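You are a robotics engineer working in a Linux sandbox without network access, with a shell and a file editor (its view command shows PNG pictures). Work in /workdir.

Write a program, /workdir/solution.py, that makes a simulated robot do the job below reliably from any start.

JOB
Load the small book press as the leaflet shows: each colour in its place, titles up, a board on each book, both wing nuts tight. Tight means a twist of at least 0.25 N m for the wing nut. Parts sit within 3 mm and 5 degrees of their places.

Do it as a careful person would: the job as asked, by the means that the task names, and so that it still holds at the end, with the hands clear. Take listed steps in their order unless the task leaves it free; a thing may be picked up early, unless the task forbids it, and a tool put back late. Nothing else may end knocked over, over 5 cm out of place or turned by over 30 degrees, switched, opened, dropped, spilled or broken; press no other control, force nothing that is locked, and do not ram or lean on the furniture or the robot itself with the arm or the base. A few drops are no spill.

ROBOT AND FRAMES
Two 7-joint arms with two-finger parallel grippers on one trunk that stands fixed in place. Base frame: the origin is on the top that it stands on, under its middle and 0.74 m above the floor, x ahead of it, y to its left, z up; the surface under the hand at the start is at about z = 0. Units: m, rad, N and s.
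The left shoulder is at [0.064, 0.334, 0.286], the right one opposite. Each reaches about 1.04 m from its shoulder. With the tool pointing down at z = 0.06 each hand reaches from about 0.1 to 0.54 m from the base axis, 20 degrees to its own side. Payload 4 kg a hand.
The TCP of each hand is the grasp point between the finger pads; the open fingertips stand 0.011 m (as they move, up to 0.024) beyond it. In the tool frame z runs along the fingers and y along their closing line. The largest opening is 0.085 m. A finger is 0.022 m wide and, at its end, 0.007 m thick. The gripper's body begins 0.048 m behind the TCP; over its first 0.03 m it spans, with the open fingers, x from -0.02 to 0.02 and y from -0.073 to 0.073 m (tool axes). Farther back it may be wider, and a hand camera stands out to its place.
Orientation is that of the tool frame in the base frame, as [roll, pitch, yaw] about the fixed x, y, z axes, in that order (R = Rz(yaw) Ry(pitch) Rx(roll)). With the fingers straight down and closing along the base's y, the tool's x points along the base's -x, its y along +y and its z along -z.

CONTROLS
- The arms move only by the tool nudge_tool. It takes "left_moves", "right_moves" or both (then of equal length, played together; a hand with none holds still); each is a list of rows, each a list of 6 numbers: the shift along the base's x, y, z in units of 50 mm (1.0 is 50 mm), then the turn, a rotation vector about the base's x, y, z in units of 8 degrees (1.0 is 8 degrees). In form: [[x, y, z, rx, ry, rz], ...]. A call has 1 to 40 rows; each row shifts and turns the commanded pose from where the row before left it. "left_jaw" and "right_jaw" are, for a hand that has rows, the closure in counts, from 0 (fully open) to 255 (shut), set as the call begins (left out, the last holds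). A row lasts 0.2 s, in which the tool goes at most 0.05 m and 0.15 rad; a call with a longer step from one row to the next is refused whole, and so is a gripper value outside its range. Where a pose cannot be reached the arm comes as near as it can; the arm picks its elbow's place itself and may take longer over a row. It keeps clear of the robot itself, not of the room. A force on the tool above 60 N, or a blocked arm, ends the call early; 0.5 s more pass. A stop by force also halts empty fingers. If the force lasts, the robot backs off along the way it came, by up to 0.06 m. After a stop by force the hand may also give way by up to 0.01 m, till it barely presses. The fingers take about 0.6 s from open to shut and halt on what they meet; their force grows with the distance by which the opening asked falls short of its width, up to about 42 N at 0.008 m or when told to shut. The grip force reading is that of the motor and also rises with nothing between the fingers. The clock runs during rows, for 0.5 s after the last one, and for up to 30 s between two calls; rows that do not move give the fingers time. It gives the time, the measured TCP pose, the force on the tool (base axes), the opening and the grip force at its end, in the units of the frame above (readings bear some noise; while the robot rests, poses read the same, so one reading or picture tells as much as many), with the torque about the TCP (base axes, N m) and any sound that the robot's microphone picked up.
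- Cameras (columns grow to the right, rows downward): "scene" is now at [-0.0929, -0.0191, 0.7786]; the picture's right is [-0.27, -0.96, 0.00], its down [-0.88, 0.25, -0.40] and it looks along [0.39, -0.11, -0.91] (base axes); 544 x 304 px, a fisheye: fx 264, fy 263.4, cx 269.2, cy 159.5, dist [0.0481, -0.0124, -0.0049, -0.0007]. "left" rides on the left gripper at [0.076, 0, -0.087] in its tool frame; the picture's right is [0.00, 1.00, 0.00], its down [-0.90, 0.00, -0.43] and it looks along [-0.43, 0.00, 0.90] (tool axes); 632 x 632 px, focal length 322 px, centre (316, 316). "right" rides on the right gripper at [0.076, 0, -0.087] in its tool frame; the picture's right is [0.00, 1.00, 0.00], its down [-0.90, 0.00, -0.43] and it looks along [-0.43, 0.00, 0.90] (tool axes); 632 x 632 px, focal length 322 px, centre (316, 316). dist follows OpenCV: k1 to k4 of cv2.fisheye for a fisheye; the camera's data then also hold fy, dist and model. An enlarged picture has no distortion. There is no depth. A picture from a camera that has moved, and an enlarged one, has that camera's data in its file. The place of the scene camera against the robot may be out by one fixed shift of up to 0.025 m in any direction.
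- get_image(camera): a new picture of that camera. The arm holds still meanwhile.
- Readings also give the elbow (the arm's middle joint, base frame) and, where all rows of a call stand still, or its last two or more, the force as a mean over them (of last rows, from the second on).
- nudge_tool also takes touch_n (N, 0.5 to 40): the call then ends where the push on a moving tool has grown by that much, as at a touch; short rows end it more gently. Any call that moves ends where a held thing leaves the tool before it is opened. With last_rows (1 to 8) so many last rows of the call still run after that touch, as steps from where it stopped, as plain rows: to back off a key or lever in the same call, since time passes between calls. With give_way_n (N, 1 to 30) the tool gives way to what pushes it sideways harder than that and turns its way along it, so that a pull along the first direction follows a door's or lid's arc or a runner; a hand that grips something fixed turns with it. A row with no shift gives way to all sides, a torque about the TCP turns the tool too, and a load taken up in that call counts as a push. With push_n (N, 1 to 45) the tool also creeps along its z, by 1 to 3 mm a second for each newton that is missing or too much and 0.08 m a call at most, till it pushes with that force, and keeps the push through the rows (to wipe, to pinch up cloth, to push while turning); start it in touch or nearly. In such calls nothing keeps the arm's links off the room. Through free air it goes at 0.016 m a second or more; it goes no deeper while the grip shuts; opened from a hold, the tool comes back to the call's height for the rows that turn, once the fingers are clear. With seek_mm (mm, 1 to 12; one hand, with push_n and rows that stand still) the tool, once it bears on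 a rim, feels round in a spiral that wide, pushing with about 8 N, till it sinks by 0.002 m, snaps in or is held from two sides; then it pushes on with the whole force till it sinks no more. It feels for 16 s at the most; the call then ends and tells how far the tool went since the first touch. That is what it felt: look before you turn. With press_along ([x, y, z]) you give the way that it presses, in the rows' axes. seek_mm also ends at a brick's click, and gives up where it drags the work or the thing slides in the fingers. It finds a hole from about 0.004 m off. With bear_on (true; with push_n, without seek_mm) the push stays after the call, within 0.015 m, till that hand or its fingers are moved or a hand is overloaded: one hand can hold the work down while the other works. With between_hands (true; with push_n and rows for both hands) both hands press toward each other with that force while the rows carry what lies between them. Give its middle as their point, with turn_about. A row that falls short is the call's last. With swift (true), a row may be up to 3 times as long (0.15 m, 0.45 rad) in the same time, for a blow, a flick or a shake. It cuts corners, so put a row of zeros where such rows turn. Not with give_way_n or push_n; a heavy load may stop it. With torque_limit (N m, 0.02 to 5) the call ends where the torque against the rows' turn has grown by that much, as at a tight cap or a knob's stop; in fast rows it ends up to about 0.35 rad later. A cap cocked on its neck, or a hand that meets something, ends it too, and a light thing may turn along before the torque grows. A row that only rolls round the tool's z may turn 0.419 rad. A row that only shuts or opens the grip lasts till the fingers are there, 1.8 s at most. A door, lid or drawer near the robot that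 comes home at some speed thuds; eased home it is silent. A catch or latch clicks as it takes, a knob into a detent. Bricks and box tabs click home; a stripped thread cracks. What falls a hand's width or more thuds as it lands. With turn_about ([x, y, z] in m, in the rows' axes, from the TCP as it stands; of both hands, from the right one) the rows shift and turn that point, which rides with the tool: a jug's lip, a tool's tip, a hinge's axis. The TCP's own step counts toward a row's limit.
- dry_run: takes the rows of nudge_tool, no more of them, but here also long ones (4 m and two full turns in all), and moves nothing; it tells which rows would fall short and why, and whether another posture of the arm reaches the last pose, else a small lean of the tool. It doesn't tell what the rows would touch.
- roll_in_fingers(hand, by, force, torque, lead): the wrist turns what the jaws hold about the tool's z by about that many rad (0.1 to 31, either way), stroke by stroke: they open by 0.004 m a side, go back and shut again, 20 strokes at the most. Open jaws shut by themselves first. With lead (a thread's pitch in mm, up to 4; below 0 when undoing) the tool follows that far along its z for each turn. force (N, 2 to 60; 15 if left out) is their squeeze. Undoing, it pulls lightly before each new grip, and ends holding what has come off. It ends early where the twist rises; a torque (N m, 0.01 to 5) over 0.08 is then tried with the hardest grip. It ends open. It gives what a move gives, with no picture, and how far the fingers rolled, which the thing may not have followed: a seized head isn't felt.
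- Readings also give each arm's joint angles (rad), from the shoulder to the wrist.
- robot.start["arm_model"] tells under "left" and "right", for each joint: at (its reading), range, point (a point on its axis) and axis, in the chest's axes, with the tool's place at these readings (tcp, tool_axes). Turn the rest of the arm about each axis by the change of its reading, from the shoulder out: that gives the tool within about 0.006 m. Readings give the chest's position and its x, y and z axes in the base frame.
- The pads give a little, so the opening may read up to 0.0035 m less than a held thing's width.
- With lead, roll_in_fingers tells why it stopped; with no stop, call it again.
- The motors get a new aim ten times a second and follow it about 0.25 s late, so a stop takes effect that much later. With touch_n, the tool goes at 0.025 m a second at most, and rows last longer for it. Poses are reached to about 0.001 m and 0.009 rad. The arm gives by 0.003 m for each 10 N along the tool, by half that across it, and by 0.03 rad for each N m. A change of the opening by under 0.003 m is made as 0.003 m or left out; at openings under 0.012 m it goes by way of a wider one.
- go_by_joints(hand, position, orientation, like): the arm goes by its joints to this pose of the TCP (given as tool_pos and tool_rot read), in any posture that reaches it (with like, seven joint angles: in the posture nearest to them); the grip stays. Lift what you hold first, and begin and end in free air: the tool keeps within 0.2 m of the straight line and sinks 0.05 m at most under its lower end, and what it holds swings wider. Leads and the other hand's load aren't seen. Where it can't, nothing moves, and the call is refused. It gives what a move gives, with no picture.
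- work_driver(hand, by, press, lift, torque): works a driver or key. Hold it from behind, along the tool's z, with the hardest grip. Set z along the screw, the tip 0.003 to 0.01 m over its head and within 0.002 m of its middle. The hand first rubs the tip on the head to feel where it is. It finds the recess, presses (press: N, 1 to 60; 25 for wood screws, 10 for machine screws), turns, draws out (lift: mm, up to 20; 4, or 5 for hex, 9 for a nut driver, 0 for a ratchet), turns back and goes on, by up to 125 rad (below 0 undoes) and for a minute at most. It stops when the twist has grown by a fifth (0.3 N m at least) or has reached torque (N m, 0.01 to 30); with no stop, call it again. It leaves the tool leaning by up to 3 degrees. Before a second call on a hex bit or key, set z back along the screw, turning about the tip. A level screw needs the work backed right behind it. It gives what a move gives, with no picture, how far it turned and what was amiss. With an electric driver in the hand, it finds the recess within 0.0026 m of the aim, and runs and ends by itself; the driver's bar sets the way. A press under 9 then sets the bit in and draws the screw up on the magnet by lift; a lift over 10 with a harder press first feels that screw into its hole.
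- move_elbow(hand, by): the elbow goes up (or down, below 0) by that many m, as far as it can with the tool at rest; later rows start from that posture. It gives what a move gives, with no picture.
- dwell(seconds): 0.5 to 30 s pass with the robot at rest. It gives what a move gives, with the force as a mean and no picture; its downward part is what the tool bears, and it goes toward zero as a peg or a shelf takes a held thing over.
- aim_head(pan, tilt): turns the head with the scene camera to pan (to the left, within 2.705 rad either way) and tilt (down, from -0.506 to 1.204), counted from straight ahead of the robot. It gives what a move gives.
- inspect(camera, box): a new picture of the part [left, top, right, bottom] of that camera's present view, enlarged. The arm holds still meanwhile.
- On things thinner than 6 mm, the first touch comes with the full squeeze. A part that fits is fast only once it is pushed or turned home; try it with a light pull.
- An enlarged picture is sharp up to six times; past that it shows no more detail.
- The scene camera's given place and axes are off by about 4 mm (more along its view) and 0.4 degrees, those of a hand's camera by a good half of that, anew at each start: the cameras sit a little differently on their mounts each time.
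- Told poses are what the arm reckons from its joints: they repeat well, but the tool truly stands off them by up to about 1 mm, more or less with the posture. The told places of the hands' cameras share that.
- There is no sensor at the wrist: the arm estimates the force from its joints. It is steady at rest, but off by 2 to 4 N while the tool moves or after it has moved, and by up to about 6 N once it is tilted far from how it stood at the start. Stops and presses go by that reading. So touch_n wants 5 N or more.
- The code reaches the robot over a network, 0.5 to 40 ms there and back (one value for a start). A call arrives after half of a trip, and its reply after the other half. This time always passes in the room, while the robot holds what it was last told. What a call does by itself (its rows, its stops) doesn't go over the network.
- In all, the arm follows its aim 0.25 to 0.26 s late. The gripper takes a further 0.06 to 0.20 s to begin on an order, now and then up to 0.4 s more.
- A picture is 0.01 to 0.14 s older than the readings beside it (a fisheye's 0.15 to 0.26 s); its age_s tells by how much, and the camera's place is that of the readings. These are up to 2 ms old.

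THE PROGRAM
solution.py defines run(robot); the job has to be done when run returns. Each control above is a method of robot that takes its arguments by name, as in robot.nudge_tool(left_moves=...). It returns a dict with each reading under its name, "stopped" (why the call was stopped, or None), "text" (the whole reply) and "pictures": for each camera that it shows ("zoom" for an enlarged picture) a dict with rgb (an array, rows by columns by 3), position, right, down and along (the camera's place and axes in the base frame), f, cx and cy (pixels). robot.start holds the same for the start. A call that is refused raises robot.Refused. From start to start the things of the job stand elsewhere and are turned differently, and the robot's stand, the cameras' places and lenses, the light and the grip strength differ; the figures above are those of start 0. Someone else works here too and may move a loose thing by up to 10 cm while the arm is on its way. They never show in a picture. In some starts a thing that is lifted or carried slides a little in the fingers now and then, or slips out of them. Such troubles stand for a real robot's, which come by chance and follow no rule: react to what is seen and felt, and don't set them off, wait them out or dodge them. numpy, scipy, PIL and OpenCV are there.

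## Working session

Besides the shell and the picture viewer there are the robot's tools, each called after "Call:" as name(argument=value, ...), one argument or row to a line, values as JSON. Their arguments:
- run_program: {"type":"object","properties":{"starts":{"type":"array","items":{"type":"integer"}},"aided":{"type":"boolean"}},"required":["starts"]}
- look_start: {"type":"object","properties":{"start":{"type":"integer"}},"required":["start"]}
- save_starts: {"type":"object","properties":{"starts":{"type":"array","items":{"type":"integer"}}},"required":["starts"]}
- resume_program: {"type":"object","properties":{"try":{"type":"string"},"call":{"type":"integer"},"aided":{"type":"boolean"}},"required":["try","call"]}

Start 0 reads:
clock: 0.0
left_tool_pos: [0.5366, -0.0861, 0.2882]
left_tool_rot: [3.142, 0.0, 3.141]
left_contact_force: [0.0, 0.0, 0.0]
left_wrist_torque: [0.0, 0.0, 0.0]
left_grip_width: 0.0852
left_grip_force: 0.0
left_joint angles: [0.735, 0.866, 0.072, 0.581, -0.056, 1.696, 2.447]
left_elbow: [0.301, 0.1189, 0.558]
right_tool_pos: [0.4404, -0.4819, 0.2893]
right_tool_rot: [3.141, 0.0, -3.141]
right_contact_force: [0.0, 0.0, 0.0]
right_wrist_torque: [0.0, 0.0, 0.0]
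right_grip_width: 0.0852
right_grip_force: 0.0
right_joint angles: [0.206, 0.311, 0.792, 1.628, -0.229, 1.299, -2.517]
right_elbow: [0.192, -0.3101, 0.6849]
chest position: [0.0001, -0.0001, 0.2859]
chest axes: [[1.0, -0.0004, 0.0], [0.0004, 1.0, 0.0], [0.0, 0.0, 1.0]]
head pan, tilt: [-0.278, 1.155]
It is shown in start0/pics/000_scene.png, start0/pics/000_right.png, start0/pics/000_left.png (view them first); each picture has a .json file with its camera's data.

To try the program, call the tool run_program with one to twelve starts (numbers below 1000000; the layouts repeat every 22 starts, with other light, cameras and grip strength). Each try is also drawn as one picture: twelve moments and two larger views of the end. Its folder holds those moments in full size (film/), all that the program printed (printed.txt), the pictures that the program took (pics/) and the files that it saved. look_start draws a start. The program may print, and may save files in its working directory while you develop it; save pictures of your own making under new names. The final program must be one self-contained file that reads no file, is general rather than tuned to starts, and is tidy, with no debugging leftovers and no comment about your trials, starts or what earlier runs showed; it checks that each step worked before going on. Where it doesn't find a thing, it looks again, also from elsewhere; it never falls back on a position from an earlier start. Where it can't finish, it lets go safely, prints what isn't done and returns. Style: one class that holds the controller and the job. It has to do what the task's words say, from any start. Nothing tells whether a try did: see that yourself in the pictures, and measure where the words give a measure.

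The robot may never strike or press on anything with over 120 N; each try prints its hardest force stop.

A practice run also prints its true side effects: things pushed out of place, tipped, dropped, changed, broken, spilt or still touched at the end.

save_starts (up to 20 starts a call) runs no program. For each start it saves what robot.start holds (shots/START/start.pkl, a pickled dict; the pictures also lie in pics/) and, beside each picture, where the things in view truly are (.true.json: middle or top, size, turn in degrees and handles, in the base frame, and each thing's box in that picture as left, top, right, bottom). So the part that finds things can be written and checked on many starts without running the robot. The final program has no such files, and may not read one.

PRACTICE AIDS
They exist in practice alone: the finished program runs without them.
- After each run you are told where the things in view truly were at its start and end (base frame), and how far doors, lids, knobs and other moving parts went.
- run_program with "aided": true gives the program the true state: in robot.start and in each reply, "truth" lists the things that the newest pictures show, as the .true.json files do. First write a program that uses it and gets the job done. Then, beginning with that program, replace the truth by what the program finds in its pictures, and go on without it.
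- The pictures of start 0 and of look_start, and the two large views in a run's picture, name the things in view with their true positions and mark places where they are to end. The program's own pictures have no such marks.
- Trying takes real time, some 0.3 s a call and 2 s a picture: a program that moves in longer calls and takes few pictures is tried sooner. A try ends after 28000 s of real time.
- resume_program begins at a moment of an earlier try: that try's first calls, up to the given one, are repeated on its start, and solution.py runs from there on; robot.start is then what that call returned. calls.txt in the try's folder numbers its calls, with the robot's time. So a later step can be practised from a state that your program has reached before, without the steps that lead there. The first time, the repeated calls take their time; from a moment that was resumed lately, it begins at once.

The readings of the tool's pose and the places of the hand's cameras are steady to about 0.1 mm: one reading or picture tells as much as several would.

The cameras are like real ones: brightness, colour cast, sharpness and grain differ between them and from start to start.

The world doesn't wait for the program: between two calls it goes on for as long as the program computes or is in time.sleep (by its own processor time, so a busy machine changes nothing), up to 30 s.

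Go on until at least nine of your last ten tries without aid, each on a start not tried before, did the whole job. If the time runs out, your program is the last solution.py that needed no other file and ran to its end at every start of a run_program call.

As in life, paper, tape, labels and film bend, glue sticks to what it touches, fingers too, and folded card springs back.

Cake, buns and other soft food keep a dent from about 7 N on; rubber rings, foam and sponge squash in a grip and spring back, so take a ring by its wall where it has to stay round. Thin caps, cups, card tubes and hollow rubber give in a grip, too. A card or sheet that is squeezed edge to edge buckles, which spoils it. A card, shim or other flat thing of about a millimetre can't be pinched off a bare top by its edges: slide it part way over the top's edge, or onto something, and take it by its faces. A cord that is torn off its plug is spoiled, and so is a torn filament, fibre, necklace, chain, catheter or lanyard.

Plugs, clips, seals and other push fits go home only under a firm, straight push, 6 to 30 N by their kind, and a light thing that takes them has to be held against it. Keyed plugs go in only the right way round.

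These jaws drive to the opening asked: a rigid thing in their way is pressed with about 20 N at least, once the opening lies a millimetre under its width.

```bash
cd /workdir; ls -laR . | head -50; for f in start0/pics/*.json; do echo $f; cat $f; echo; done; nproc; free -g; python3 -c "import cv2, scipy, numpy, sys; print(cv2.__version__, scipy.__version__, numpy.__version__, sys.version)"; pip list 2>/dev/null | head -100
```

```text
.:
total 16
drwxr-xr-x  4 agent agent 4096 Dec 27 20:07 .
drwxr-xr-x 22 root  root  4096 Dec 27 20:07 ..
drwxr-xr-x  2 agent agent 4096 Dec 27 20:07 pics
drwxr-xr-x  3 agent agent 4096 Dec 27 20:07 start0

./pics:
total 8
drwxr-xr-x 2 agent agent 4096 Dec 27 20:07 .
drwxr-xr-x 4 agent agent 4096 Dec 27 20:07 ..

./start0:
total 12
drwxr-xr-x 3 agent agent 4096 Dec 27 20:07 .
drwxr-xr-x 4 agent agent 4096 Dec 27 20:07 ..
drwxr-xr-x 2 agent agent 4096 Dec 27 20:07 pics

./start0/pics:
total 1292
drwxr-xr-x 2 agent agent   4096 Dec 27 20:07 .
drwxr-xr-x 3 agent agent   4096 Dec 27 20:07 ..
-rw-r--r-- 1 agent agent    197 Jan  1  1970 000_left.json
-rw-r--r-- 1 agent agent 512716 Jan  1  1970 000_left.png
-rw-r--r-- 1 agent agent    196 Jan  1  1970 000_right.json
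-rw-r--r-- 1 agent agent 476768 Jan  1  1970 000_right.png
-rw-r--r-- 1 agent agent    278 Jan  1  1970 000_scene.json
-rw-r--r-- 1 agent agent 303525 Jan  1  1970 000_scene.png
start0/pics/000_left.json
{"position": [0.4604, -0.0863, 0.3759], "right": [0.0001, 1.0, -0.0013], "down": [0.9023, 0.0005, 0.4311], "along": [0.4311, -0.0012, -0.9023], "f": 321.7, "cx": 316.0, "cy": 316.0, "age_s": 0.032}
start0/pics/000_right.json
{"position": [0.365, -0.4814, 0.3767], "right": [-0.0005, 1.0, -0.0013], "down": [0.9027, 0.0011, 0.4304], "along": [0.4304, -0.001, -0.9027], "f": 321.7, "cx": 316.0, "cy": 316.0, "age_s": 0.029}
start0/pics/000_scene.json
{"position": [-0.0929, -0.0191, 0.7786], "right": [-0.2745, -0.9616, 0.0], "down": [-0.8796, 0.2511, -0.4039], "along": [0.3884, -0.1109, -0.9148], "f": 264.0, "cx": 269.2, "cy": 159.5, "fy": 263.4, "dist": [0.0481, -0.0124, -0.0049, -0.0007], "model": "fisheye", "age_s": 0.22}
2
               total        used        free      shared  buff/cache   available
Mem:               3           0           3           0           0           3
Swap:              0           0           0
4.12.0 1.16.1 2.3.5 3.13.15 (main, Aug  5 2026, 12:25:43) [GCC 15.3.0]
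```

View /workdir/start0/pics/000_scene.png

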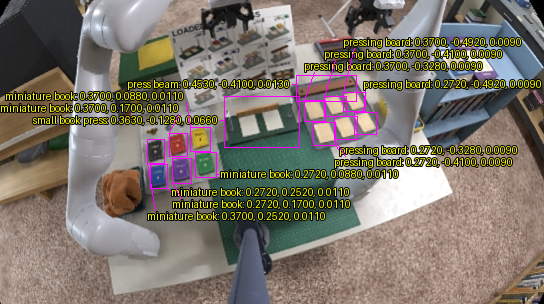

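View /workdir/start0/pics/000_right.png

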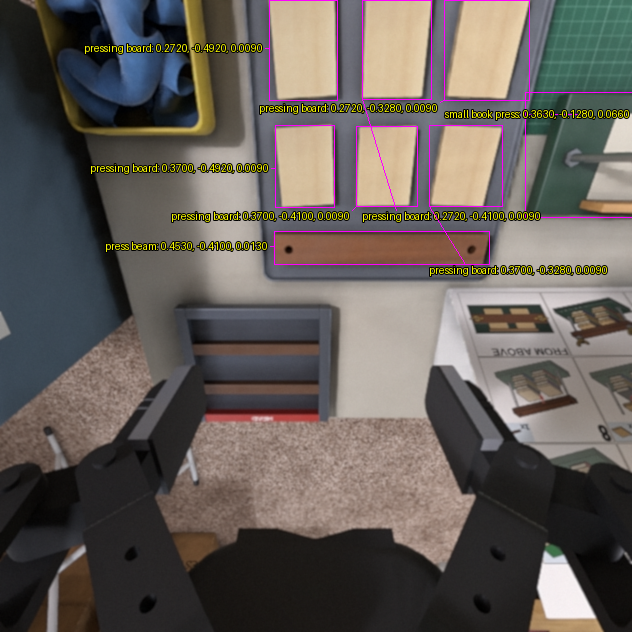

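View /workdir/start0/pics/000_left.png

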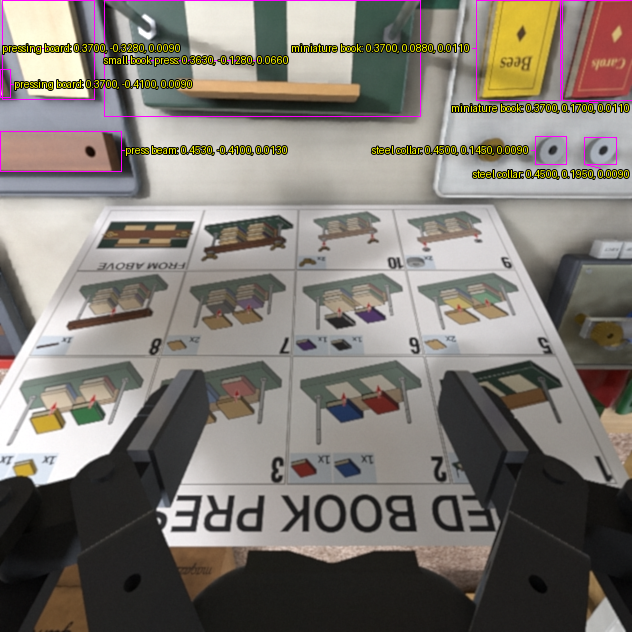

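Call:
save_starts(
  starts=[0,1,2,3,4,5,6,7,8,9,10,11,12,13,14,15,16,17,18,19],
)

```text
shots/0: start.pkl, pics/000_scene.true.json, pics/000_right.true.json, pics/000_left.true.json
shots/1: start.pkl, pics/000_scene.true.json, pics/000_right.true.json, pics/000_left.true.json
shots/2: start.pkl, pics/000_scene.true.json, pics/000_right.true.json, pics/000_left.true.json
shots/3: start.pkl, pics/000_scene.true.json, pics/000_right.true.json, pics/000_left.true.json
shots/4: start.pkl, pics/000_scene.true.json, pics/000_right.true.json, pics/000_left.true.json
shots/5: start.pkl, pics/000_scene.true.json, pics/000_right.true.json, pics/000_left.true.json
shots/6: start.pkl, pics/000_scene.true.json, pics/000_right.true.json, pics/000_left.true.json
shots/7: start.pkl, pics/000_scene.true.json, pics/000_right.true.json, pics/000_left.true.json
shots/8: start.pkl, pics/000_scene.true.json, pics/000_right.true.json, pics/000_left.true.json
shots/9: start.pkl, pics/000_scene.true.json, pics/000_right.true.json, pics/000_left.true.json
shots/10: start.pkl, pics/000_scene.true.json, pics/000_right.true.json, pics/000_left.true.json
shots/11: start.pkl, pics/000_scene.true.json, pics/000_right.true.json, pics/000_left.true.json
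shots/12: start.pkl, pics/000_scene.true.json, pics/000_right.true.json, pics/000_left.true.json
shots/13: start.pkl, pics/000_scene.true.json, pics/000_right.true.json, pics/000_left.true.json
shots/14: start.pkl, pics/000_scene.true.json, pics/000_right.true.json, pics/000_left.true.json
shots/15: start.pkl, pics/000_scene.true.json, pics/000_right.true.json, pics/000_left.true.json
shots/16: start.pkl, pics/000_scene.true.json, pics/000_right.true.json, pics/000_left.true.json
shots/17: start.pkl, pics/000_scene.true.json, pics/000_right.true.json, pics/000_left.true.json
shots/18: start.pkl, pics/000_scene.true.json, pics/000_right.true.json, pics/000_left.true.json
shots/19: start.pkl, pics/000_scene.true.json, pics/000_right.true.json, pics/000_left.true.json
```

Call:
save_starts(
  starts=[20,21,22,23],
)

```text
shots/20: start.pkl, pics/000_scene.true.json, pics/000_right.true.json, pics/000_left.true.json
shots/21: start.pkl, pics/000_scene.true.json, pics/000_right.true.json, pics/000_left.true.json
shots/22: start.pkl, pics/000_scene.true.json, pics/000_right.true.json, pics/000_left.true.json
shots/23: start.pkl, pics/000_scene.true.json, pics/000_right.true.json, pics/000_left.true.json
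```

```bash
cd /workdir; ls shots/0 shots/0/pics; cat shots/0/pics/*.true.json; python3 -c "
import pickle
d=pickle.load(open('shots/0/start.pkl','rb'))
for k,v in d.items():
    if k=='pictures':
        for c,p in v.items():
            print(c,{a:(b.shape if a=='rgb' else b) for a,b in p.items()})
    else: print(k,repr(v))
"
```

```text
shots/0:
pics
start.pkl

shots/0/pics:
000_left.json
000_left.png
000_left.true.json
000_right.json
000_right.png
000_right.true.json
000_scene.json
000_scene.png
000_scene.true.json
{"time_s": 0.0, "things": [{"name": "small book press", "centre": [0.363, -0.128, 0.066], "size": [0.24, 0.11, 0.132], "yaw": -91.0, "tilt": 0, "foot_top_z": [0.0, 0.132], "box": [104, 0, 420, 116]}, {"name": "miniature book", "centre": [0.37, 0.17, 0.011], "size": [0.052, 0.072, 0.014], "yaw": -88.0, "tilt": 0, "foot_top_z": [0.004, 0.018], "box": [562, 0, 632, 100]}, {"name": "pressing board", "centre": [0.272, -0.328, 0.009], "size": [0.056, 0.074, 0.009], "yaw": -92.0, "tilt": 0, "foot_top_z": [0.004, 0.013]}, {"name": "miniature book", "centre": [0.272, 0.252, 0.011], "size": [0.052, 0.072, 0.014], "yaw": -93.0, "tilt": 0, "foot_top_z": [0.004, 0.018]}, {"name": "pressing board", "centre": [0.272, -0.41, 0.009], "size": [0.056, 0.074, 0.009], "yaw": -89.0, "tilt": 0, "foot_top_z": [0.004, 0.013]}, {"name": "miniature book", "centre": [0.272, 0.088, 0.011], "size": [0.052, 0.072, 0.014], "yaw": -89.0, "tilt": 0, "foot_top_z": [0.004, 0.018]}, {"name": "pressing board", "centre": [0.272, -0.492, 0.009], "size": [0.056, 0.074, 0.009], "yaw": -87.0, "tilt": 0, "foot_top_z": [0.004, 0.013]}, {"name": "miniature book", "centre": [0.37, 0.088, 0.011], "size": [0.052, 0.072, 0.014], "yaw": -88.0, "tilt": 0, "foot_top_z": [0.004, 0.018], "box": [476, 0, 560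, 100]}, {"name": "pressing board", "centre": [0.37, -0.328, 0.009], "size": [0.056, 0.074, 0.009], "yaw": -92.0, "tilt": 0, "foot_top_z": [0.004, 0.013], "box": [2, 0, 94, 99]}, {"name": "miniature book", "centre": [0.272, 0.17, 0.011], "size": [0.052, 0.072, 0.014], "yaw": -93.0, "tilt": 0, "foot_top_z": [0.004, 0.018]}, {"name": "pressing board", "centre": [0.37, -0.41, 0.009], "size": [0.056, 0.074, 0.009], "yaw": -89.0, "tilt": 0, "foot_top_z": [0.004, 0.013], "box": [0, 69, 10, 97]}, {"name": "miniature book", "centre": [0.37, 0.252, 0.011], "size": [0.052, 0.072, 0.014], "yaw": -89.0, "tilt": 0, "foot_top_z": [0.004, 0.018]}, {"name": "pressing board", "centre": [0.37, -0.492, 0.009], "size": [0.056, 0.074, 0.009], "yaw": -87.0, "tilt": 0, "foot_top_z": [0.004, 0.013]}, {"name": "press beam", "centre": [0.453, -0.41, 0.013], "size": [0.236, 0.034, 0.018], "yaw": -90.0, "tilt": 0, "foot_top_z": [0.004, 0.022], "box": [0, 131, 121, 171]}, {"name": "steel collar", "centre": [0.45, 0.195, 0.009], "size": [0.024, 0.024, 0.009], "yaw": -90.0, "tilt": 0, "foot_top_z": [0.004, 0.013], "box": [584, 137, 616, 164]}, {"name": "steel collar", "centre": [0.45, 0.145, 0.009], "size": [0.024, 0.024, 0.009], "yaw": -90.0, "tilt": 0, "foot_top_z": [0.004, 0.013], "box": [535, 136, 566, 164]}]}{"time_s": 0.0, "things": [{"name": "small book press", "centre": [0.363, -0.128, 0.066], "size": [0.24, 0.11, 0.132], "yaw": -91.0, "tilt": 0, "foot_top_z": [0.0, 0.132], "box": [525, 92, 632, 217]}, {"name": "miniature book", "centre": [0.37, 0.17, 0.011], "size": [0.052, 0.072, 0.014], "yaw": -88.0, "tilt": 0, "foot_top_z": [0.004, 0.018]}, {"name": "pressing board", "centre": [0.272, -0.328, 0.009], "size": [0.056, 0.074, 0.009], "yaw": -92.0, "tilt": 0, "foot_top_z": [0.004, 0.013], "box":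 [444, 0, 529, 100]}, {"name": "miniature book", "centre": [0.272, 0.252, 0.011], "size": [0.052, 0.072, 0.014], "yaw": -93.0, "tilt": 0, "foot_top_z": [0.004, 0.018]}, {"name": "pressing board", "centre": [0.272, -0.41, 0.009], "size": [0.056, 0.074, 0.009], "yaw": -89.0, "tilt": 0, "foot_top_z": [0.004, 0.013], "box": [362, 0, 431, 99]}, {"name": "miniature book", "centre": [0.272, 0.088, 0.011], "size": [0.052, 0.072, 0.014], "yaw": -89.0, "tilt": 0, "foot_top_z": [0.004, 0.018]}, {"name": "pressing board", "centre": [0.272, -0.492, 0.009], "size": [0.056, 0.074, 0.009], "yaw": -87.0, "tilt": 0, "foot_top_z": [0.004, 0.013], "box": [269, 0, 337, 100]}, {"name": "miniature book", "centre": [0.37, 0.088, 0.011], "size": [0.052, 0.072, 0.014], "yaw": -88.0, "tilt": 0, "foot_top_z": [0.004, 0.018]}, {"name": "pressing board", "centre": [0.37, -0.328, 0.009], "size": [0.056, 0.074, 0.009], "yaw": -92.0, "tilt": 0, "foot_top_z": [0.004, 0.013], "box": [429, 125, 502, 206]}, {"name": "miniature book", "centre": [0.272, 0.17, 0.011], "size": [0.052, 0.072, 0.014], "yaw": -93.0, "tilt": 0, "foot_top_z": [0.004, 0.018]}, {"name": "pressing board", "centre": [0.37, -0.41, 0.009], "size": [0.056, 0.074, 0.009], "yaw": -89.0, "tilt": 0, "foot_top_z": [0.004, 0.013], "box": [356, 126, 417, 206]}, {"name": "miniature book", "centre": [0.37, 0.252, 0.011], "size": [0.052, 0.072, 0.014], "yaw": -89.0, "tilt": 0, "foot_top_z": [0.004, 0.018]}, {"name": "pressing board", "centre": [0.37, -0.492, 0.009], "size": [0.056, 0.074, 0.009], "yaw": -87.0, "tilt": 0, "foot_top_z": [0.004, 0.013], "box": [275, 125, 334, 207]}, {"name": "press beam", "centre": [0.453, -0.41, 0.013], "size": [0.236, 0.034, 0.018], "yaw": -90.0, "tilt": 0, "foot_top_z": [0.004, 0.022], "box": [274, 231, 489, 264]},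 {"name": "steel collar", "centre": [0.45, 0.195, 0.009], "size": [0.024, 0.024, 0.009], "yaw": -90.0, "tilt": 0, "foot_top_z": [0.004, 0.013]}, {"name": "steel collar", "centre": [0.45, 0.145, 0.009], "size": [0.024, 0.024, 0.009], "yaw": -90.0, "tilt": 0, "foot_top_z": [0.004, 0.013]}]}{"time_s": 0.0, "things": [{"name": "small book press", "centre": [0.363, -0.128, 0.066], "size": [0.24, 0.11, 0.132], "yaw": -91.0, "tilt": 0, "foot_top_z": [0.0, 0.132], "box": [224, 96, 299, 147]}, {"name": "miniature book", "centre": [0.37, 0.17, 0.011], "size": [0.052, 0.072, 0.014], "yaw": -88.0, "tilt": 0, "foot_top_z": [0.004, 0.018], "box": [169, 133, 187, 156]}, {"name": "pressing board", "centre": [0.272, -0.328, 0.009], "size": [0.056, 0.074, 0.009], "yaw": -92.0, "tilt": 0, "foot_top_z": [0.004, 0.013], "box": [313, 122, 335, 145]}, {"name": "miniature book", "centre": [0.272, 0.252, 0.011], "size": [0.052, 0.072, 0.014], "yaw": -93.0, "tilt": 0, "foot_top_z": [0.004, 0.018], "box": [150, 164, 167, 188]}, {"name": "pressing board", "centre": [0.272, -0.41, 0.009], "size": [0.056, 0.074, 0.009], "yaw": -89.0, "tilt": 0, "foot_top_z": [0.004, 0.013], "box": [334, 116, 357, 139]}, {"name": "miniature book", "centre": [0.272, 0.088, 0.011], "size": [0.052, 0.072, 0.014], "yaw": -89.0, "tilt": 0, "foot_top_z": [0.004, 0.018], "box": [195, 152, 216, 177]}, {"name": "pressing board", "centre": [0.272, -0.492, 0.009], "size": [0.056, 0.074, 0.009], "yaw": -87.0, "tilt": 0, "foot_top_z": [0.004, 0.013], "box": [354, 112, 376, 134]}, {"name": "miniature book", "centre": [0.37, 0.088, 0.011], "size": [0.052, 0.072, 0.014], "yaw": -88.0, "tilt": 0, "foot_top_z": [0.004, 0.018], "box": [190, 127, 210, 151]}, {"name": "pressing board", "centre": [0.37, -0.328, 0.009], "size": [0.056, 0.074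, 0.009], "yaw": -92.0, "tilt": 0, "foot_top_z": [0.004, 0.013], "box": [304, 100, 325, 121]}, {"name": "miniature book", "centre": [0.272, 0.17, 0.011], "size": [0.052, 0.072, 0.014], "yaw": -93.0, "tilt": 0, "foot_top_z": [0.004, 0.018], "box": [172, 158, 191, 183]}, {"name": "pressing board", "centre": [0.37, -0.41, 0.009], "size": [0.056, 0.074, 0.009], "yaw": -89.0, "tilt": 0, "foot_top_z": [0.004, 0.013], "box": [324, 96, 346, 116]}, {"name": "miniature book", "centre": [0.37, 0.252, 0.011], "size": [0.052, 0.072, 0.014], "yaw": -89.0, "tilt": 0, "foot_top_z": [0.004, 0.018], "box": [147, 139, 164, 163]}, {"name": "pressing board", "centre": [0.37, -0.492, 0.009], "size": [0.056, 0.074, 0.009], "yaw": -87.0, "tilt": 0, "foot_top_z": [0.004, 0.013], "box": [343, 92, 365, 111]}, {"name": "press beam", "centre": [0.453, -0.41, 0.013], "size": [0.236, 0.034, 0.018], "yaw": -90.0, "tilt": 0, "foot_top_z": [0.004, 0.022], "box": [296, 75, 356, 101]}, {"name": "steel collar", "centre": [0.45, 0.195, 0.009], "size": [0.024, 0.024, 0.009], "yaw": -90.0, "tilt": 0, "foot_top_z": [0.004, 0.013]}, {"name": "steel collar", "centre": [0.45, 0.145, 0.009], "size": [0.024, 0.024, 0.009], "yaw": -90.0, "tilt": 0, "foot_top_z": [0.004, 0.013]}]}stopped None
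text 'clock: 0.0\nleft_tool_pos: [0.5366, -0.0861, 0.2882]\nleft_tool_rot: [3.142, 0.0, 3.141]\nleft_contact_force: [0.0, 0.0, 0.0]\nleft_wrist_torque: [0.0, 0.0, 0.0]\nleft_grip_width: 0.0852\nleft_grip_force: 0.0\nleft_joint angles: [0.735, 0.866, 0.072, 0.581, -0.056, 1.696, 2.447]\nleft_elbow: [0.301, 0.1189, 0.558]\nright_tool_pos: [0.4404, -0.4819, 0.2893]\nright_tool_rot: [3.141, 0.0, -3.141]\nright_contact_force: [0.0, 0.0, 0.0]\nright_wrist_torque: [0.0, 0.0, 0.0]\nright_grip_width: 0.0852\nright_grip_force: 0.0\nright_joint angles: [0.206, 0.311, 0.792, 1.628, -0.229, 1.299, -2.517]\nright_elbow: [0.192, -0.3101, 0.6849]\nchest position: [0.0001, -0.0001, 0.2859]\nchest axes: [[1.0, -0.0004, 0.0], [0.0004, 1.0, 0.0], [0.0, 0.0, 1.0]]\nhead pan, tilt: [-0.278, 1.155]'
clock 0.0
left_tool_pos [0.5366, -0.0861, 0.2882]
left_tool_rot [3.142, 0.0, 3.141]
left_contact_force [0.0, 0.0, 0.0]
left_wrist_torque [0.0, 0.0, 0.0]
left_grip_width 0.0852
left_grip_force 0.0
left_joint angles [0.735, 0.866, 0.072, 0.581, -0.056, 1.696, 2.447]
left_elbow [0.301, 0.1189, 0.558]
right_tool_pos [0.4404, -0.4819, 0.2893]
right_tool_rot [3.141, 0.0, -3.141]
right_contact_force [0.0, 0.0, 0.0]
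right_wrist_torque [0.0, 0.0, 0.0]
right_grip_width 0.0852
right_grip_force 0.0
right_joint angles [0.206, 0.311, 0.792, 1.628, -0.229, 1.299, -2.517]
right_elbow [0.192, -0.3101, 0.6849]
chest position [0.0001, -0.0001, 0.2859]
chest axes [[1.0, -0.0004, 0.0], [0.0004, 1.0, 0.0], [0.0, 0.0, 1.0]]
head pan, tilt [-0.278, 1.155]
scene {'position': array([-0.0929, -0.0191,  0.7786]), 'right': array([-0.2745, -0.9616,  0.    ]), 'down': array([-0.8796,  0.2511, -0.4039]), 'along': array([ 0.3884, -0.1109, -0.9148]), 'f': 264.0, 'cx': 269.2, 'cy': 159.5, 'fy': 263.4, 'dist': array([ 0.0481, -0.0124, -0.0049, -0.0007]), 'model': 'fisheye', 'age_s': 0.22, 'rgb': (304, 544, 3)}
right {'position': array([ 0.365 , -0.4814,  0.3767]), 'right': array([-5.0e-04,  1.0e+00, -1.3e-03]), 'down': array([0.9027, 0.0011, 0.4304]), 'along': array([ 0.4304, -0.001 , -0.9027]), 'f': 321.7, 'cx': 316.0, 'cy': 316.0, 'age_s': 0.029, 'rgb': (632, 632, 3)}
left {'position': array([ 0.4604, -0.0863,  0.3759]), 'right': array([ 1.0e-04,  1.0e+00, -1.3e-03]), 'down': array([9.023e-01, 5.000e-04, 4.311e-01]), 'along': array([ 0.4311, -0.0012, -0.9023]), 'f': 321.7, 'cx': 316.0, 'cy': 316.0, 'age_s': 0.032, 'rgb': (632, 632, 3)}
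arm_model {'left': {'at': [0.73531, 0.86481, 0.07243, 0.58067, -0.05533, 1.69681, 2.4466], 'range': [[-3.05433, 3.05433], [-2.19911, 2.19911], [-3.05433, 3.05433], [0.03491, 2.53073], [-3.05433, 3.05433], [-2.04204, 2.04204], [-3.05433, 3.05433]], 'point': [[0.06, 0.33, -0.1283], [0.0636, 0.334, 0.0], [0.1866, 0.2313, 0.1365], [0.3013, 0.119, 0.2726], [0.456, -0.0184, 0.2986], [0.5366, -0.0859, 0.3119], [0.5366, -0.086, 0.1445]], 'axis': [[0.0, 0.0, -1.0], [0.6709, 0.7416, 0.0], [0.5644, -0.5105, 0.6487], [0.6343, 0.7711, 0.0551], [0.7617, -0.6355, 0.126], [0.6406, 0.7679, 0.0003], [0.0004, 0.0, -1.0]], 'slides': [False, False, False, False, False, False, False], 'tcp': [0.5366, -0.086, 0.0024], 'tool_axes': [[-1.0, 0.0002, -0.0004], [0.0002, 1.0, 0.0], [0.0004, 0.0, -1.0]]}, 'right': {'at': [0.20543, 0.31119, 0.79308, 1.62857, -0.22794, 1.29835, -2.51607], 'range': [[-3.05433, 3.05433], [-2.19911, 2.19911], [-3.05433, 3.05433], [0.03491, 2.53073], [-3.05433, 3.05433], [-2.04204, 2.04204], [-3.05433, 3.05433]], 'point': [[0.06, -0.33, -0.1283], [0.0611, -0.3353, 0.0], [0.1255, -0.3284, 0.2003], [0.1918, -0.31, 0.3992], [0.3579, -0.4222, 0.3417], [0.4407, -0.4818, 0.3131], [0.4407, -0.4817, 0.1457]], 'axis': [[0.0, 0.0, 1.0], [-0.204, 0.979, 0.0], [-0.2997, -0.0625, -0.952], [0.5209, 0.8253, -0.2181], [-0.7807, 0.5639, 0.2694], [0.5854, 0.8107, -0.0005], [0.0005, 0.0003, 1.0]], 'slides': [False, False, False, False, False, False, False], 'tcp': [0.4406, -0.4818, 0.0036], 'tool_axes': [[-1.0, -0.0001, 0.0005], [-0.0001, 1.0, -0.0003], [-0.0005, -0.0003, -1.0]]}}
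```

```bash
cd /workdir; mkdir -p dev; python3 -c "
from PIL import Image, ImageDraw
import pickle
for part in range(2):
    W=Image.new('RGB',(544*3,304*4))
    for i in range(12):
        s=part*12+i
        d=pickle.load(open(f'shots/{s}/start.pkl','rb'))
        im=Image.fromarray(d['pictures']['scene']['rgb'])
        ImageDraw.Draw(im).text((5,5),str(s),fill=(255,255,0))
        W.paste(im,((i%3)*544,(i//3)*304))
    W.save(f'dev/scenes{part}.png')
"
```

```text
(no output)
```

View /workdir/dev/scenes0.png

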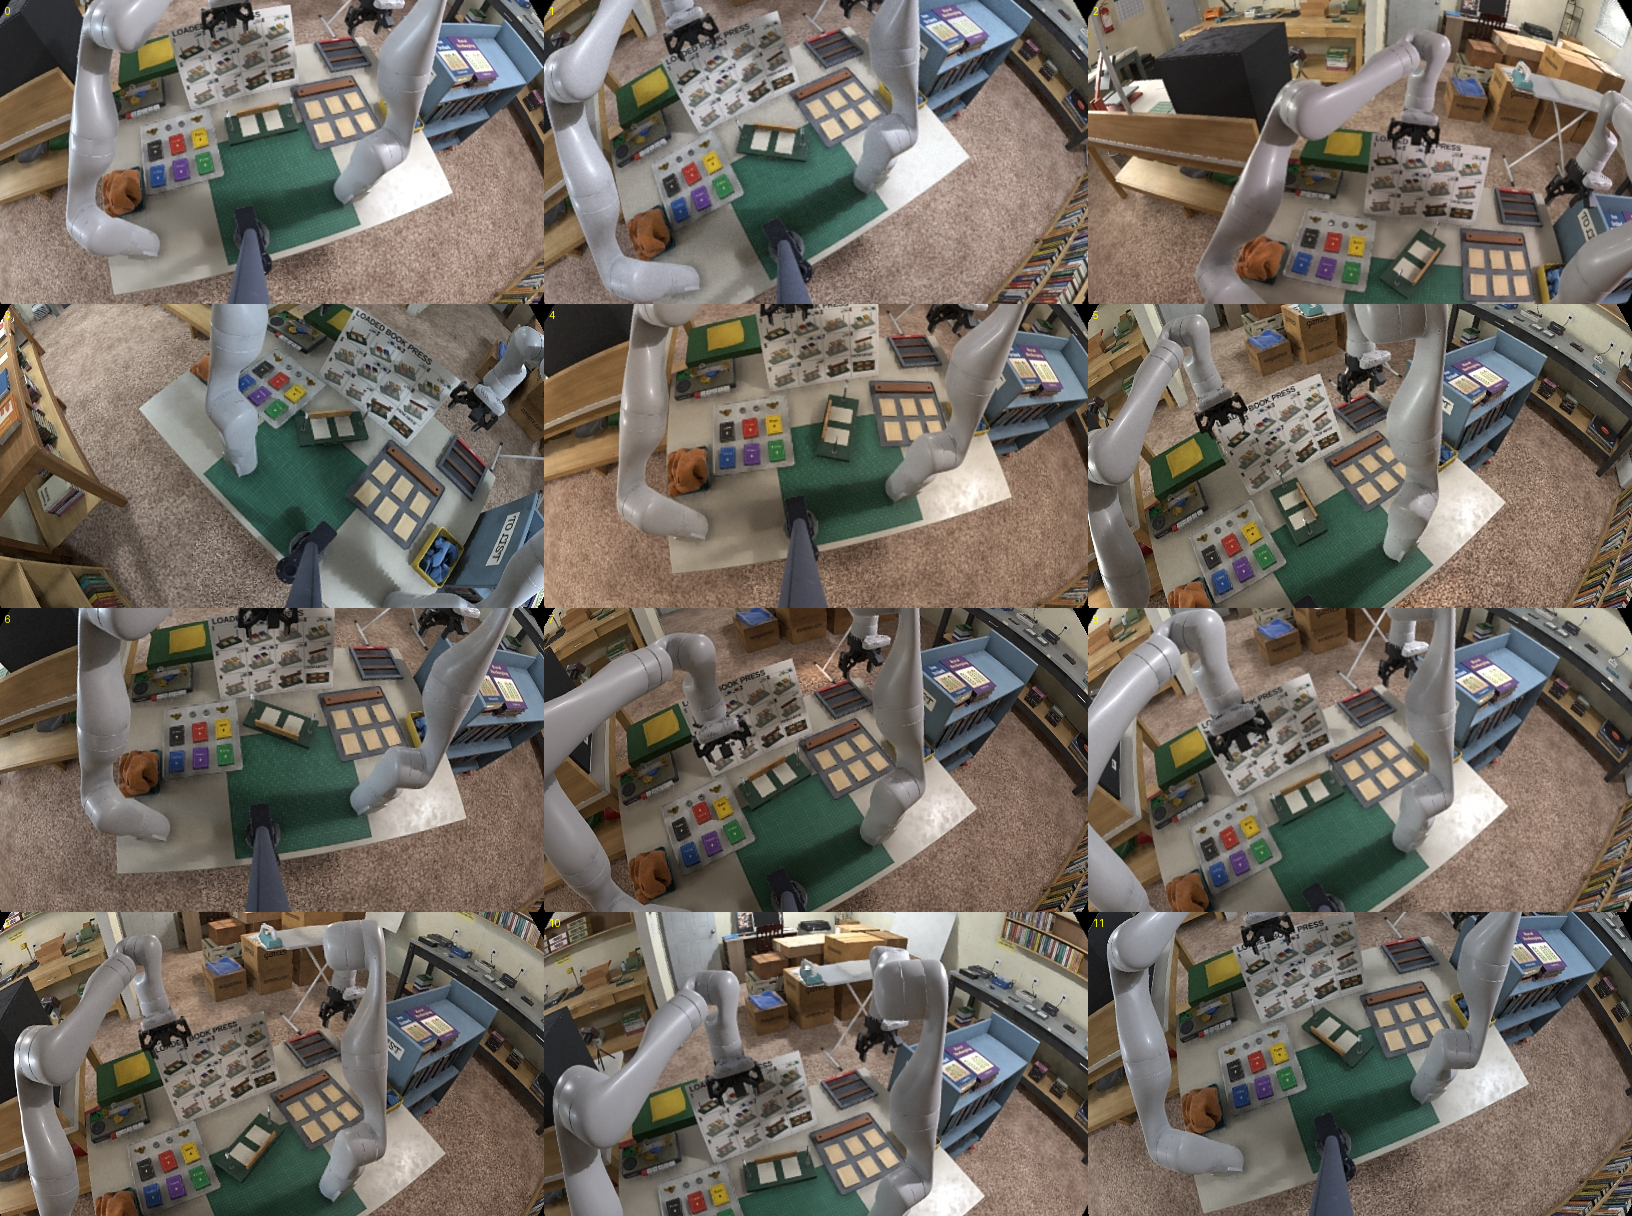

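View /workdir/dev/scenes1.png

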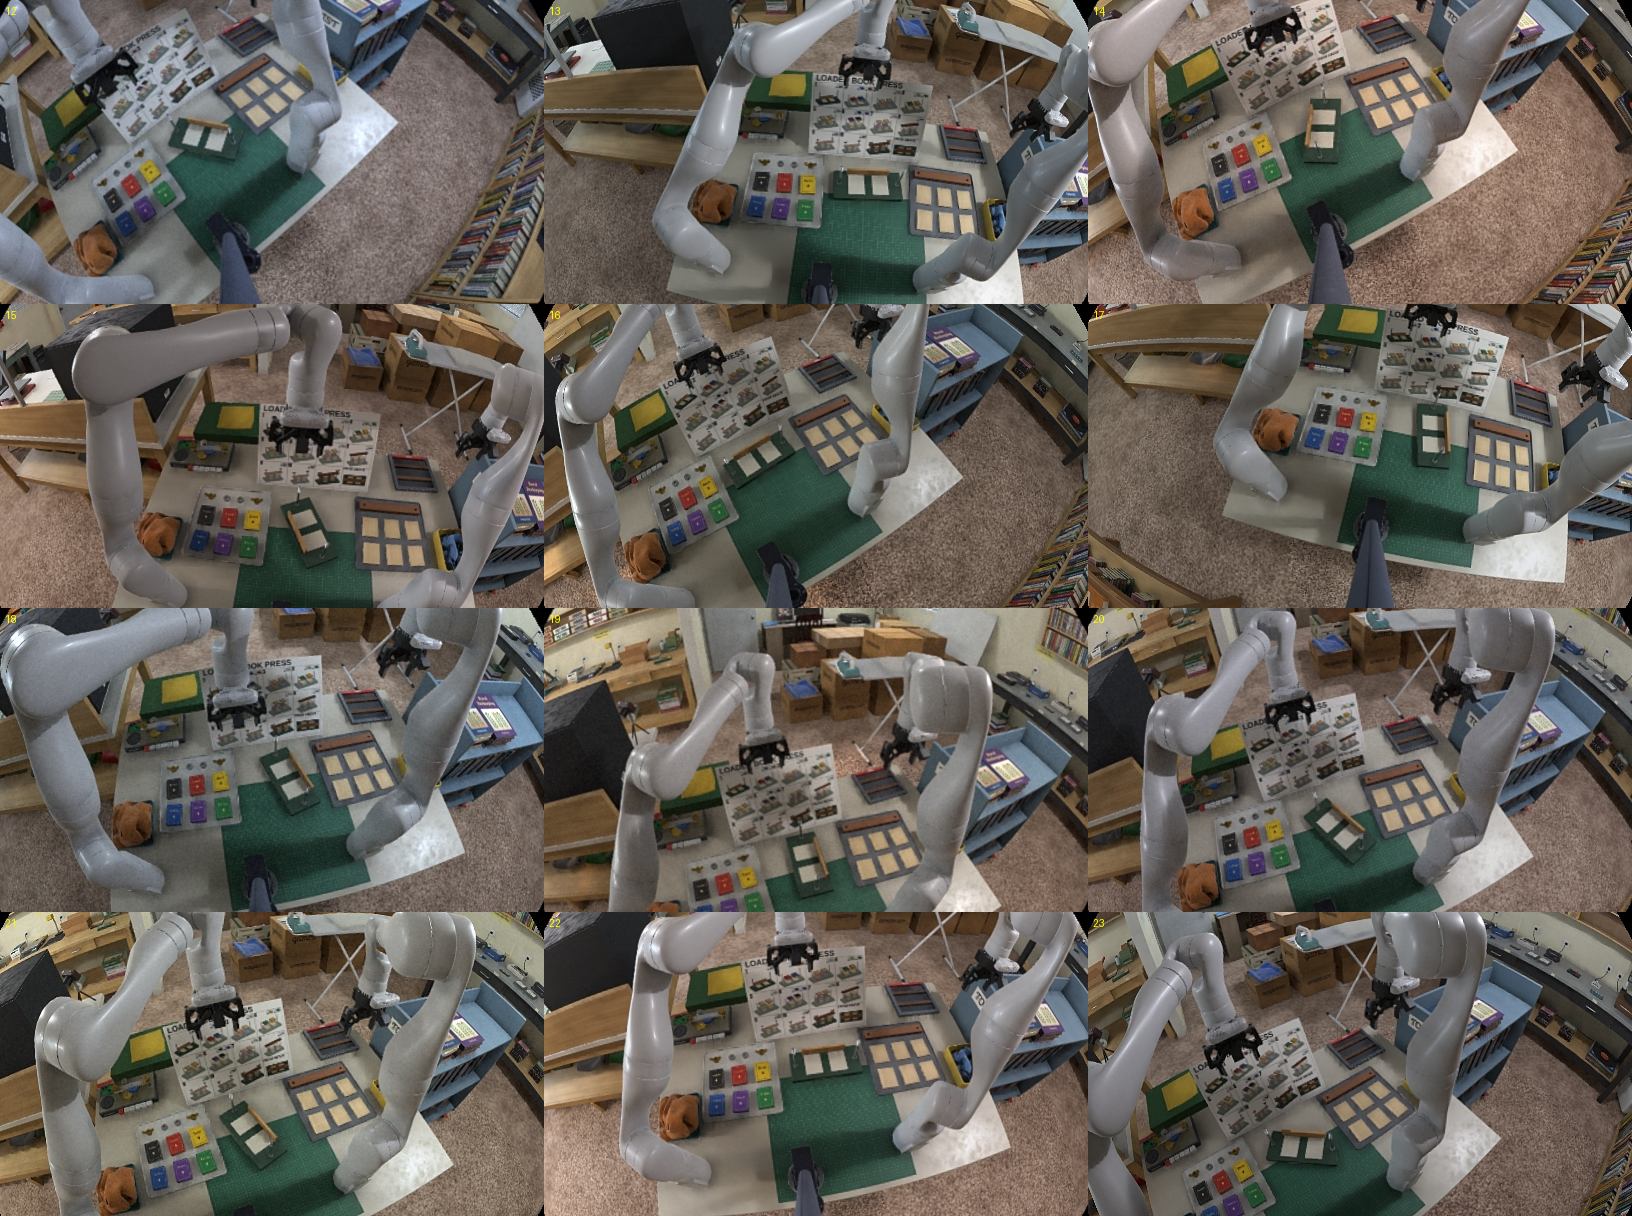

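```bash
cd /workdir; python3 -c "
import pickle, json
for s in range(24):
    d=pickle.load(open(f'shots/{s}/start.pkl','rb'))
    th=json.load(open(f'shots/{s}/pics/000_scene.true.json'))['things']
    p=[t for t in th if t['name']=='small book press'][0]
    b=[t for t in th if t['name']=='press beam'][0]
    c=[t for t in th if t['name']=='steel collar']
    print(s,'press',p['centre'][:2],p['yaw'],'beam',b['centre'],b['yaw'],'col',[x['centre'][:2] for x in c],'L',d['left_tool_pos'],d['left_tool_rot'][2],'R',d['right_tool_pos'],d['right_tool_rot'][2],d['head pan, tilt'], len(th))
"; python3 -c "
import json,glob
names=set()
for f in glob.glob('/workdir/shots/*/pics/*.true.json'):
    for t in json.load(open(f))['things']: names.add((t['name'],tuple(t.get('size',[])),tuple(t.keys())))
for n in names: print(n)
"
```

```text
0 press [0.363, -0.128] -91.0 beam [0.453, -0.41, 0.013] -90.0 col [[0.45, 0.195], [0.45, 0.145]] L [0.5366, -0.0861, 0.2882] 3.141 R [0.4404, -0.4819, 0.2893] -3.141 [-0.278, 1.155] 16
1 press [0.328, -0.129] -129.0 beam [0.453, -0.41, 0.013] -90.0 col [[0.45, 0.195], [0.45, 0.145]] L [0.5418, -0.0356, 0.3197] 3.14 R [0.4679, -0.5397, 0.2978] -3.141 [-0.541, 1.154] 16
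2 press [0.334, -0.116] 149.0 beam [0.451, -0.418, 0.013] -90.0 col [[0.445, 0.188], [0.444, 0.138]] L [0.5407, -0.0485, 0.318] 3.141 R [0.39, -0.4909, 0.3216] 3.142 [0.166, 0.759] 16
3 press [0.352, 0.204] -38.0 beam [0.441, -0.104, 0.013] -89.0 col [[0.45, 0.495], [0.45, 0.445]] L [0.4485, 0.4379, 0.3316] 3.14 R [0.535, -0.092, 0.2517] -3.141 [0.778, 1.201] 16
4 press [0.306, -0.188] -23.0 beam [0.422, -0.477, 0.013] -98.0 col [[0.442, 0.129], [0.439, 0.079]] L [0.5384, -0.0713, 0.2958] -3.142 R [0.432, -0.5269, 0.3043] -3.138 [-0.202, 1.201] 16
5 press [0.357, -0.136] 176.0 beam [0.449, -0.458, 0.013] -90.0 col [[0.45, 0.145], [0.45, 0.095]] L [0.54, -0.0612, 0.3071] 3.14 R [0.4187, -0.4451, 0.3143] 3.14 [-0.632, 0.923] 16
6 press [0.363, -0.11] 59.0 beam [0.442, -0.4, 0.013] -86.0 col [[0.45, 0.195], [0.45, 0.145]] L [0.4533, -0.0781, 0.3307] -3.142 R [0.4412, -0.581, 0.3363] 3.14 [-0.136, 1.201] 16
7 press [0.377, -0.128] -83.0 beam [0.453, -0.41, 0.013] -90.0 col [[0.44, 0.182], [0.442, 0.132]] L [0.3751, -0.0229, 0.2576] 3.137 R [0.4673, -0.4976, 0.2756] -3.141 [-0.496, 1.007] 16
8 press [0.364, -0.134] -92.0 beam [0.453, -0.41, 0.013] -90.0 col [[0.45, 0.195], [0.45, 0.145]] L [0.3743, -0.0378, 0.3448] -3.141 R [0.4439, -0.554, 0.2747] 3.14 [-0.585, 0.983] 16
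9 press [0.304, -0.16] 117.0 beam [0.443, -0.449, 0.013] -87.0 col [[0.45, 0.145], [0.45, 0.095]] L [0.5432, -0.0229, 0.3122] -3.141 R [0.4848, -0.5875, 0.2593] 3.142 [-0.466, 0.838] 16
10 press [0.375, -0.13] -101.0 beam [0.432, -0.423, 0.013] -93.0 col [[0.45, 0.195], [0.45, 0.145]] L [0.4536, -0.078, 0.332] 3.142 R [0.4482, -0.5169, 0.3289] 3.14 [-0.456, 0.716] 16
11 press [0.339, -0.132] 28.0 beam [0.43, -0.401, 0.013] -93.0 col [[0.429, 0.182], [0.429, 0.132]] L [0.5428, -0.0206, 0.2934] 3.14 R [0.4255, -0.6207, 0.3038] 3.141 [-0.375, 1.182] 16
12 press [0.322, -0.137] -144.0 beam [0.453, -0.41, 0.013] -90.0 col [[0.433, 0.184], [0.432, 0.134]] L [0.3763, -0.0022, 0.3527] 3.141 R [0.5042, -0.5589, 0.2554] 3.142 [-0.716, 1.201] 16
13 press [0.375, -0.134] -86.0 beam [0.435, -0.427, 0.013] -94.0 col [[0.435, 0.184], [0.437, 0.134]] L [0.5388, -0.0703, 0.3179] 3.142 R [0.4355, -0.6093, 0.2942] 3.141 [0.112, 0.96] 16
14 press [0.311, -0.128] -30.0 beam [0.434, -0.419, 0.013] -95.0 col [[0.442, 0.183], [0.44, 0.133]] L [0.451, -0.0908, 0.2977] 3.141 R [0.3539, -0.5178, 0.3514] 3.138 [-0.492, 1.199] 16
15 press [0.329, -0.069] 25.0 beam [0.437, -0.372, 0.013] -93.0 col [[0.432, 0.226], [0.431, 0.176]] L [0.3762, -0.0083, 0.3451] -3.142 R [0.4989, -0.5956, 0.2618] 3.141 [0.101, 0.871] 16
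16 press [0.372, -0.116] -85.0 beam [0.434, -0.418, 0.013] -91.0 col [[0.45, 0.195], [0.45, 0.145]] L [0.5393, -0.0665, 0.2969] -3.142 R [0.4187, -0.5818, 0.2949] 3.141 [-0.557, 1.075] 16
17 press [0.353, -0.144] -173.0 beam [0.44, -0.41, 0.013] -90.0 col [[0.43, 0.189], [0.43, 0.139]] L [0.5415, -0.0451, 0.2893] 3.14 R [0.4041, -0.4794, 0.3431] 3.142 [0.227, 1.201] 16
18 press [0.326, -0.156] -164.0 beam [0.442, -0.4, 0.013] -87.0 col [[0.44, 0.18], [0.44, 0.13]] L [0.3761, -0.0153, 0.2726] -3.139 R [0.4273, -0.4742, 0.3564] 3.141 [-0.176, 1.026] 16
19 press [0.351, -0.144] 177.0 beam [0.435, -0.426, 0.013] -96.0 col [[0.433, 0.179], [0.435, 0.129]] L [0.5382, -0.0747, 0.316] 3.14 R [0.4195, -0.4656, 0.3197] 3.138 [-0.325, 0.724] 16
20 press [0.299, -0.121] -155.0 beam [0.442, -0.395, 0.013] -93.0 col [[0.45, 0.195], [0.45, 0.145]] L [0.5387, -0.0739, 0.2926] 3.14 R [0.3905, -0.5201, 0.3407] -3.142 [-0.374, 0.888] 16
21 press [0.313, -0.1] -162.0 beam [0.453, -0.41, 0.013] -90.0 col [[0.435, 0.187], [0.438, 0.137]] L [0.4538, -0.0736, 0.3564] 3.14 R [0.3948, -0.4869, 0.2882] 3.14 [-0.351, 0.89] 16
22 press [0.363, -0.128] -91.0 beam [0.453, -0.41, 0.013] -90.0 col [[0.45, 0.195], [0.45, 0.145]] L [0.5402, -0.0604, 0.285] -3.141 R [0.4109, -0.6298, 0.2753] 3.141 [-0.173, 1.073] 16
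23 press [0.328, -0.129] -129.0 beam [0.453, -0.41, 0.013] -90.0 col [[0.45, 0.195], [0.45, 0.145]] L [0.4539, -0.0735, 0.3563] -3.141 R [0.3776, -0.5006, 0.3408] 3.141 [-0.63, 0.843] 16
('press beam', (0.236, 0.034, 0.018), ('name', 'centre', 'size', 'yaw', 'tilt', 'foot_top_z'))
('steel collar', (0.024, 0.024, 0.009), ('name', 'centre', 'size', 'yaw', 'tilt', 'foot_top_z', 'box'))
('pressing board', (0.056, 0.074, 0.009), ('name', 'centre', 'size', 'yaw', 'tilt', 'foot_top_z'))
('small book press', (0.24, 0.11, 0.132), ('name', 'centre', 'size', 'yaw', 'tilt', 'foot_top_z', 'box'))
('miniature book', (0.052, 0.072, 0.014), ('name', 'centre', 'size', 'yaw', 'tilt', 'foot_top_z', 'box'))
('press beam', (0.236, 0.034, 0.018), ('name', 'centre', 'size', 'yaw', 'tilt', 'foot_top_z', 'box'))
('steel collar', (0.024, 0.024, 0.009), ('name', 'centre', 'size', 'yaw', 'tilt', 'foot_top_z'))
('miniature book', (0.052, 0.072, 0.014), ('name', 'centre', 'size', 'yaw', 'tilt', 'foot_top_z'))
('pressing board', (0.056, 0.074, 0.009), ('name', 'centre', 'size', 'yaw', 'tilt', 'foot_top_z', 'box'))
('small book press', (0.24, 0.11, 0.132), ('name', 'centre', 'size', 'yaw', 'tilt', 'foot_top_z'))
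```

Call:
look_start(
  start=3,
)

```text
clock: 0.0
left_tool_pos: [0.4485, 0.4379, 0.3316]
left_tool_rot: [-3.142, 0.0, 3.14]
left_contact_force: [0.0, 0.0, 0.0]
left_wrist_torque: [0.0, 0.0, 0.0]
left_grip_width: 0.0851
left_grip_force: 0.1
left_joint angles: [0.105, 0.232, 0.49, 1.536, -0.11, 1.401, -2.747]
left_elbow: [0.1599, 0.3258, 0.695]
right_tool_pos: [0.535, -0.092, 0.2517]
right_tool_rot: [-3.141, 0.0, -3.141]
right_contact_force: [0.0, 0.0, 0.0]
right_wrist_torque: [0.0, 0.0, 0.0]
right_grip_width: 0.0851
right_grip_force: 0.1
right_joint angles: [0.183, 0.628, -0.524, 1.237, 0.307, 1.353, 2.454]
right_elbow: [0.3021, -0.292, 0.6279]
chest position: [0.0002, 0.0, 0.2858]
chest axes: [[1.0, -0.0004, 0.0], [0.0004, 1.0, 0.0], [0.0, 0.0, 1.0]]
head pan, tilt: [0.778, 1.201]
pictures: runs/003_start3/pics/000_scene.png, runs/003_start3/pics/000_right.png, runs/003_start3/pics/000_left.png
```

```bash
cd /workdir; cat > dev/base.py <<'EOF'
import numpy as np, cv2, pickle
from scipy.spatial.transform import Rotation as Rot
def down(yaw, lean=0.0):
    """tool orientation, fingers down; yaw = heading of the camera's look"""
    R0=np.diag([-1.,1.,-1.])
    return Rot.from_euler('z',yaw).as_matrix()@Rot.from_euler('y',-lean).as_matrix()@R0
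class Dev:
    def __init__(s,robot):
        s.r=robot; s.last=robot.start; s.n=0
        s.cmd={h:s.pose(h) for h in('left','right')}
    def pose(s,h):
        return np.array(s.last[h+'_tool_pos']),Rot.from_euler('xyz',s.last[h+'_tool_rot']).as_matrix()
    def go(s,h,p,R=None,jaw=None,step=0.04,**kw):
        p0,R0=s.pose(h)
        if R is None: R=R0
        d=np.array(p)-p0; rv=Rot.from_matrix(R@R0.T).as_rotvec()
        n=int(max(1,np.ceil(np.linalg.norm(d)/step),np.ceil(np.linalg.norm(rv)/0.14)))
        row=list(d/n/0.05)+list(rv/n/np.radians(8))
        a={h+'_moves':[[float(x) for x in row]]*n}
        if jaw is not None: a[h+'_jaw']=jaw
        s.last=s.r.nudge_tool(**a,**kw)
        print('go',h,np.round(p,4),'->',s.last[h+'_tool_pos'],s.last[h+'_tool_rot'],s.last['stopped'],s.last[h+'_contact_force'],s.last[h+'_grip_width'],list(s.last.get('pictures',{}).keys()))
        return s.last
EOF
cat dev/base.py > solution.py; cat >> solution.py <<'EOF'
def run(robot):
    d=Dev(robot)
    r=d.go('left',[0.50,-0.09,0.30],down(0,0.1)); print(r['text'])
    r=robot.get_image(camera='left'); print(r['text'], r.keys())
    for b in ([100,150,330,330],[300,150,530,330],[40,250,330,450],[300,250,600,450]):
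        r=robot.inspect(camera='left',box=b)
        print(r['text'],{k:(v.shape if k=='rgb' else v) for k,v in r['pictures']['zoom'].items()})
    r=robot.aim_head(pan=-0.15,tilt=0.8); print(r['text'])
    d.last=r
    d.go('left',[0.40,0.17,0.20],down(0))
    r=robot.get_image(camera='left')
    r=robot.get_image(camera='scene')
    r=robot.inspect(camera='scene',box=[200,90,350,200])
    d.go('left',[0.46,0.17,0.10],down(0))
    r=robot.get_image(camera='left')
    r=robot.inspect(camera='left',box=[160,80,470,260])
    d.go('left',[0.40,0.17,0.25],down(0))
    d.go('left',[0.40,-0.128,0.25],down(0))
    r=robot.get_image(camera='left')
    r=robot.inspect(camera='left',box=[120,80,520,320])
    d.go('left',[0.25,-0.128,0.17],down(0,0.6))
    r=robot.get_image(camera='left')
    r=robot.inspect(camera='left',box=[120,80,520,320])
EOF
```

```text
(no output)
```

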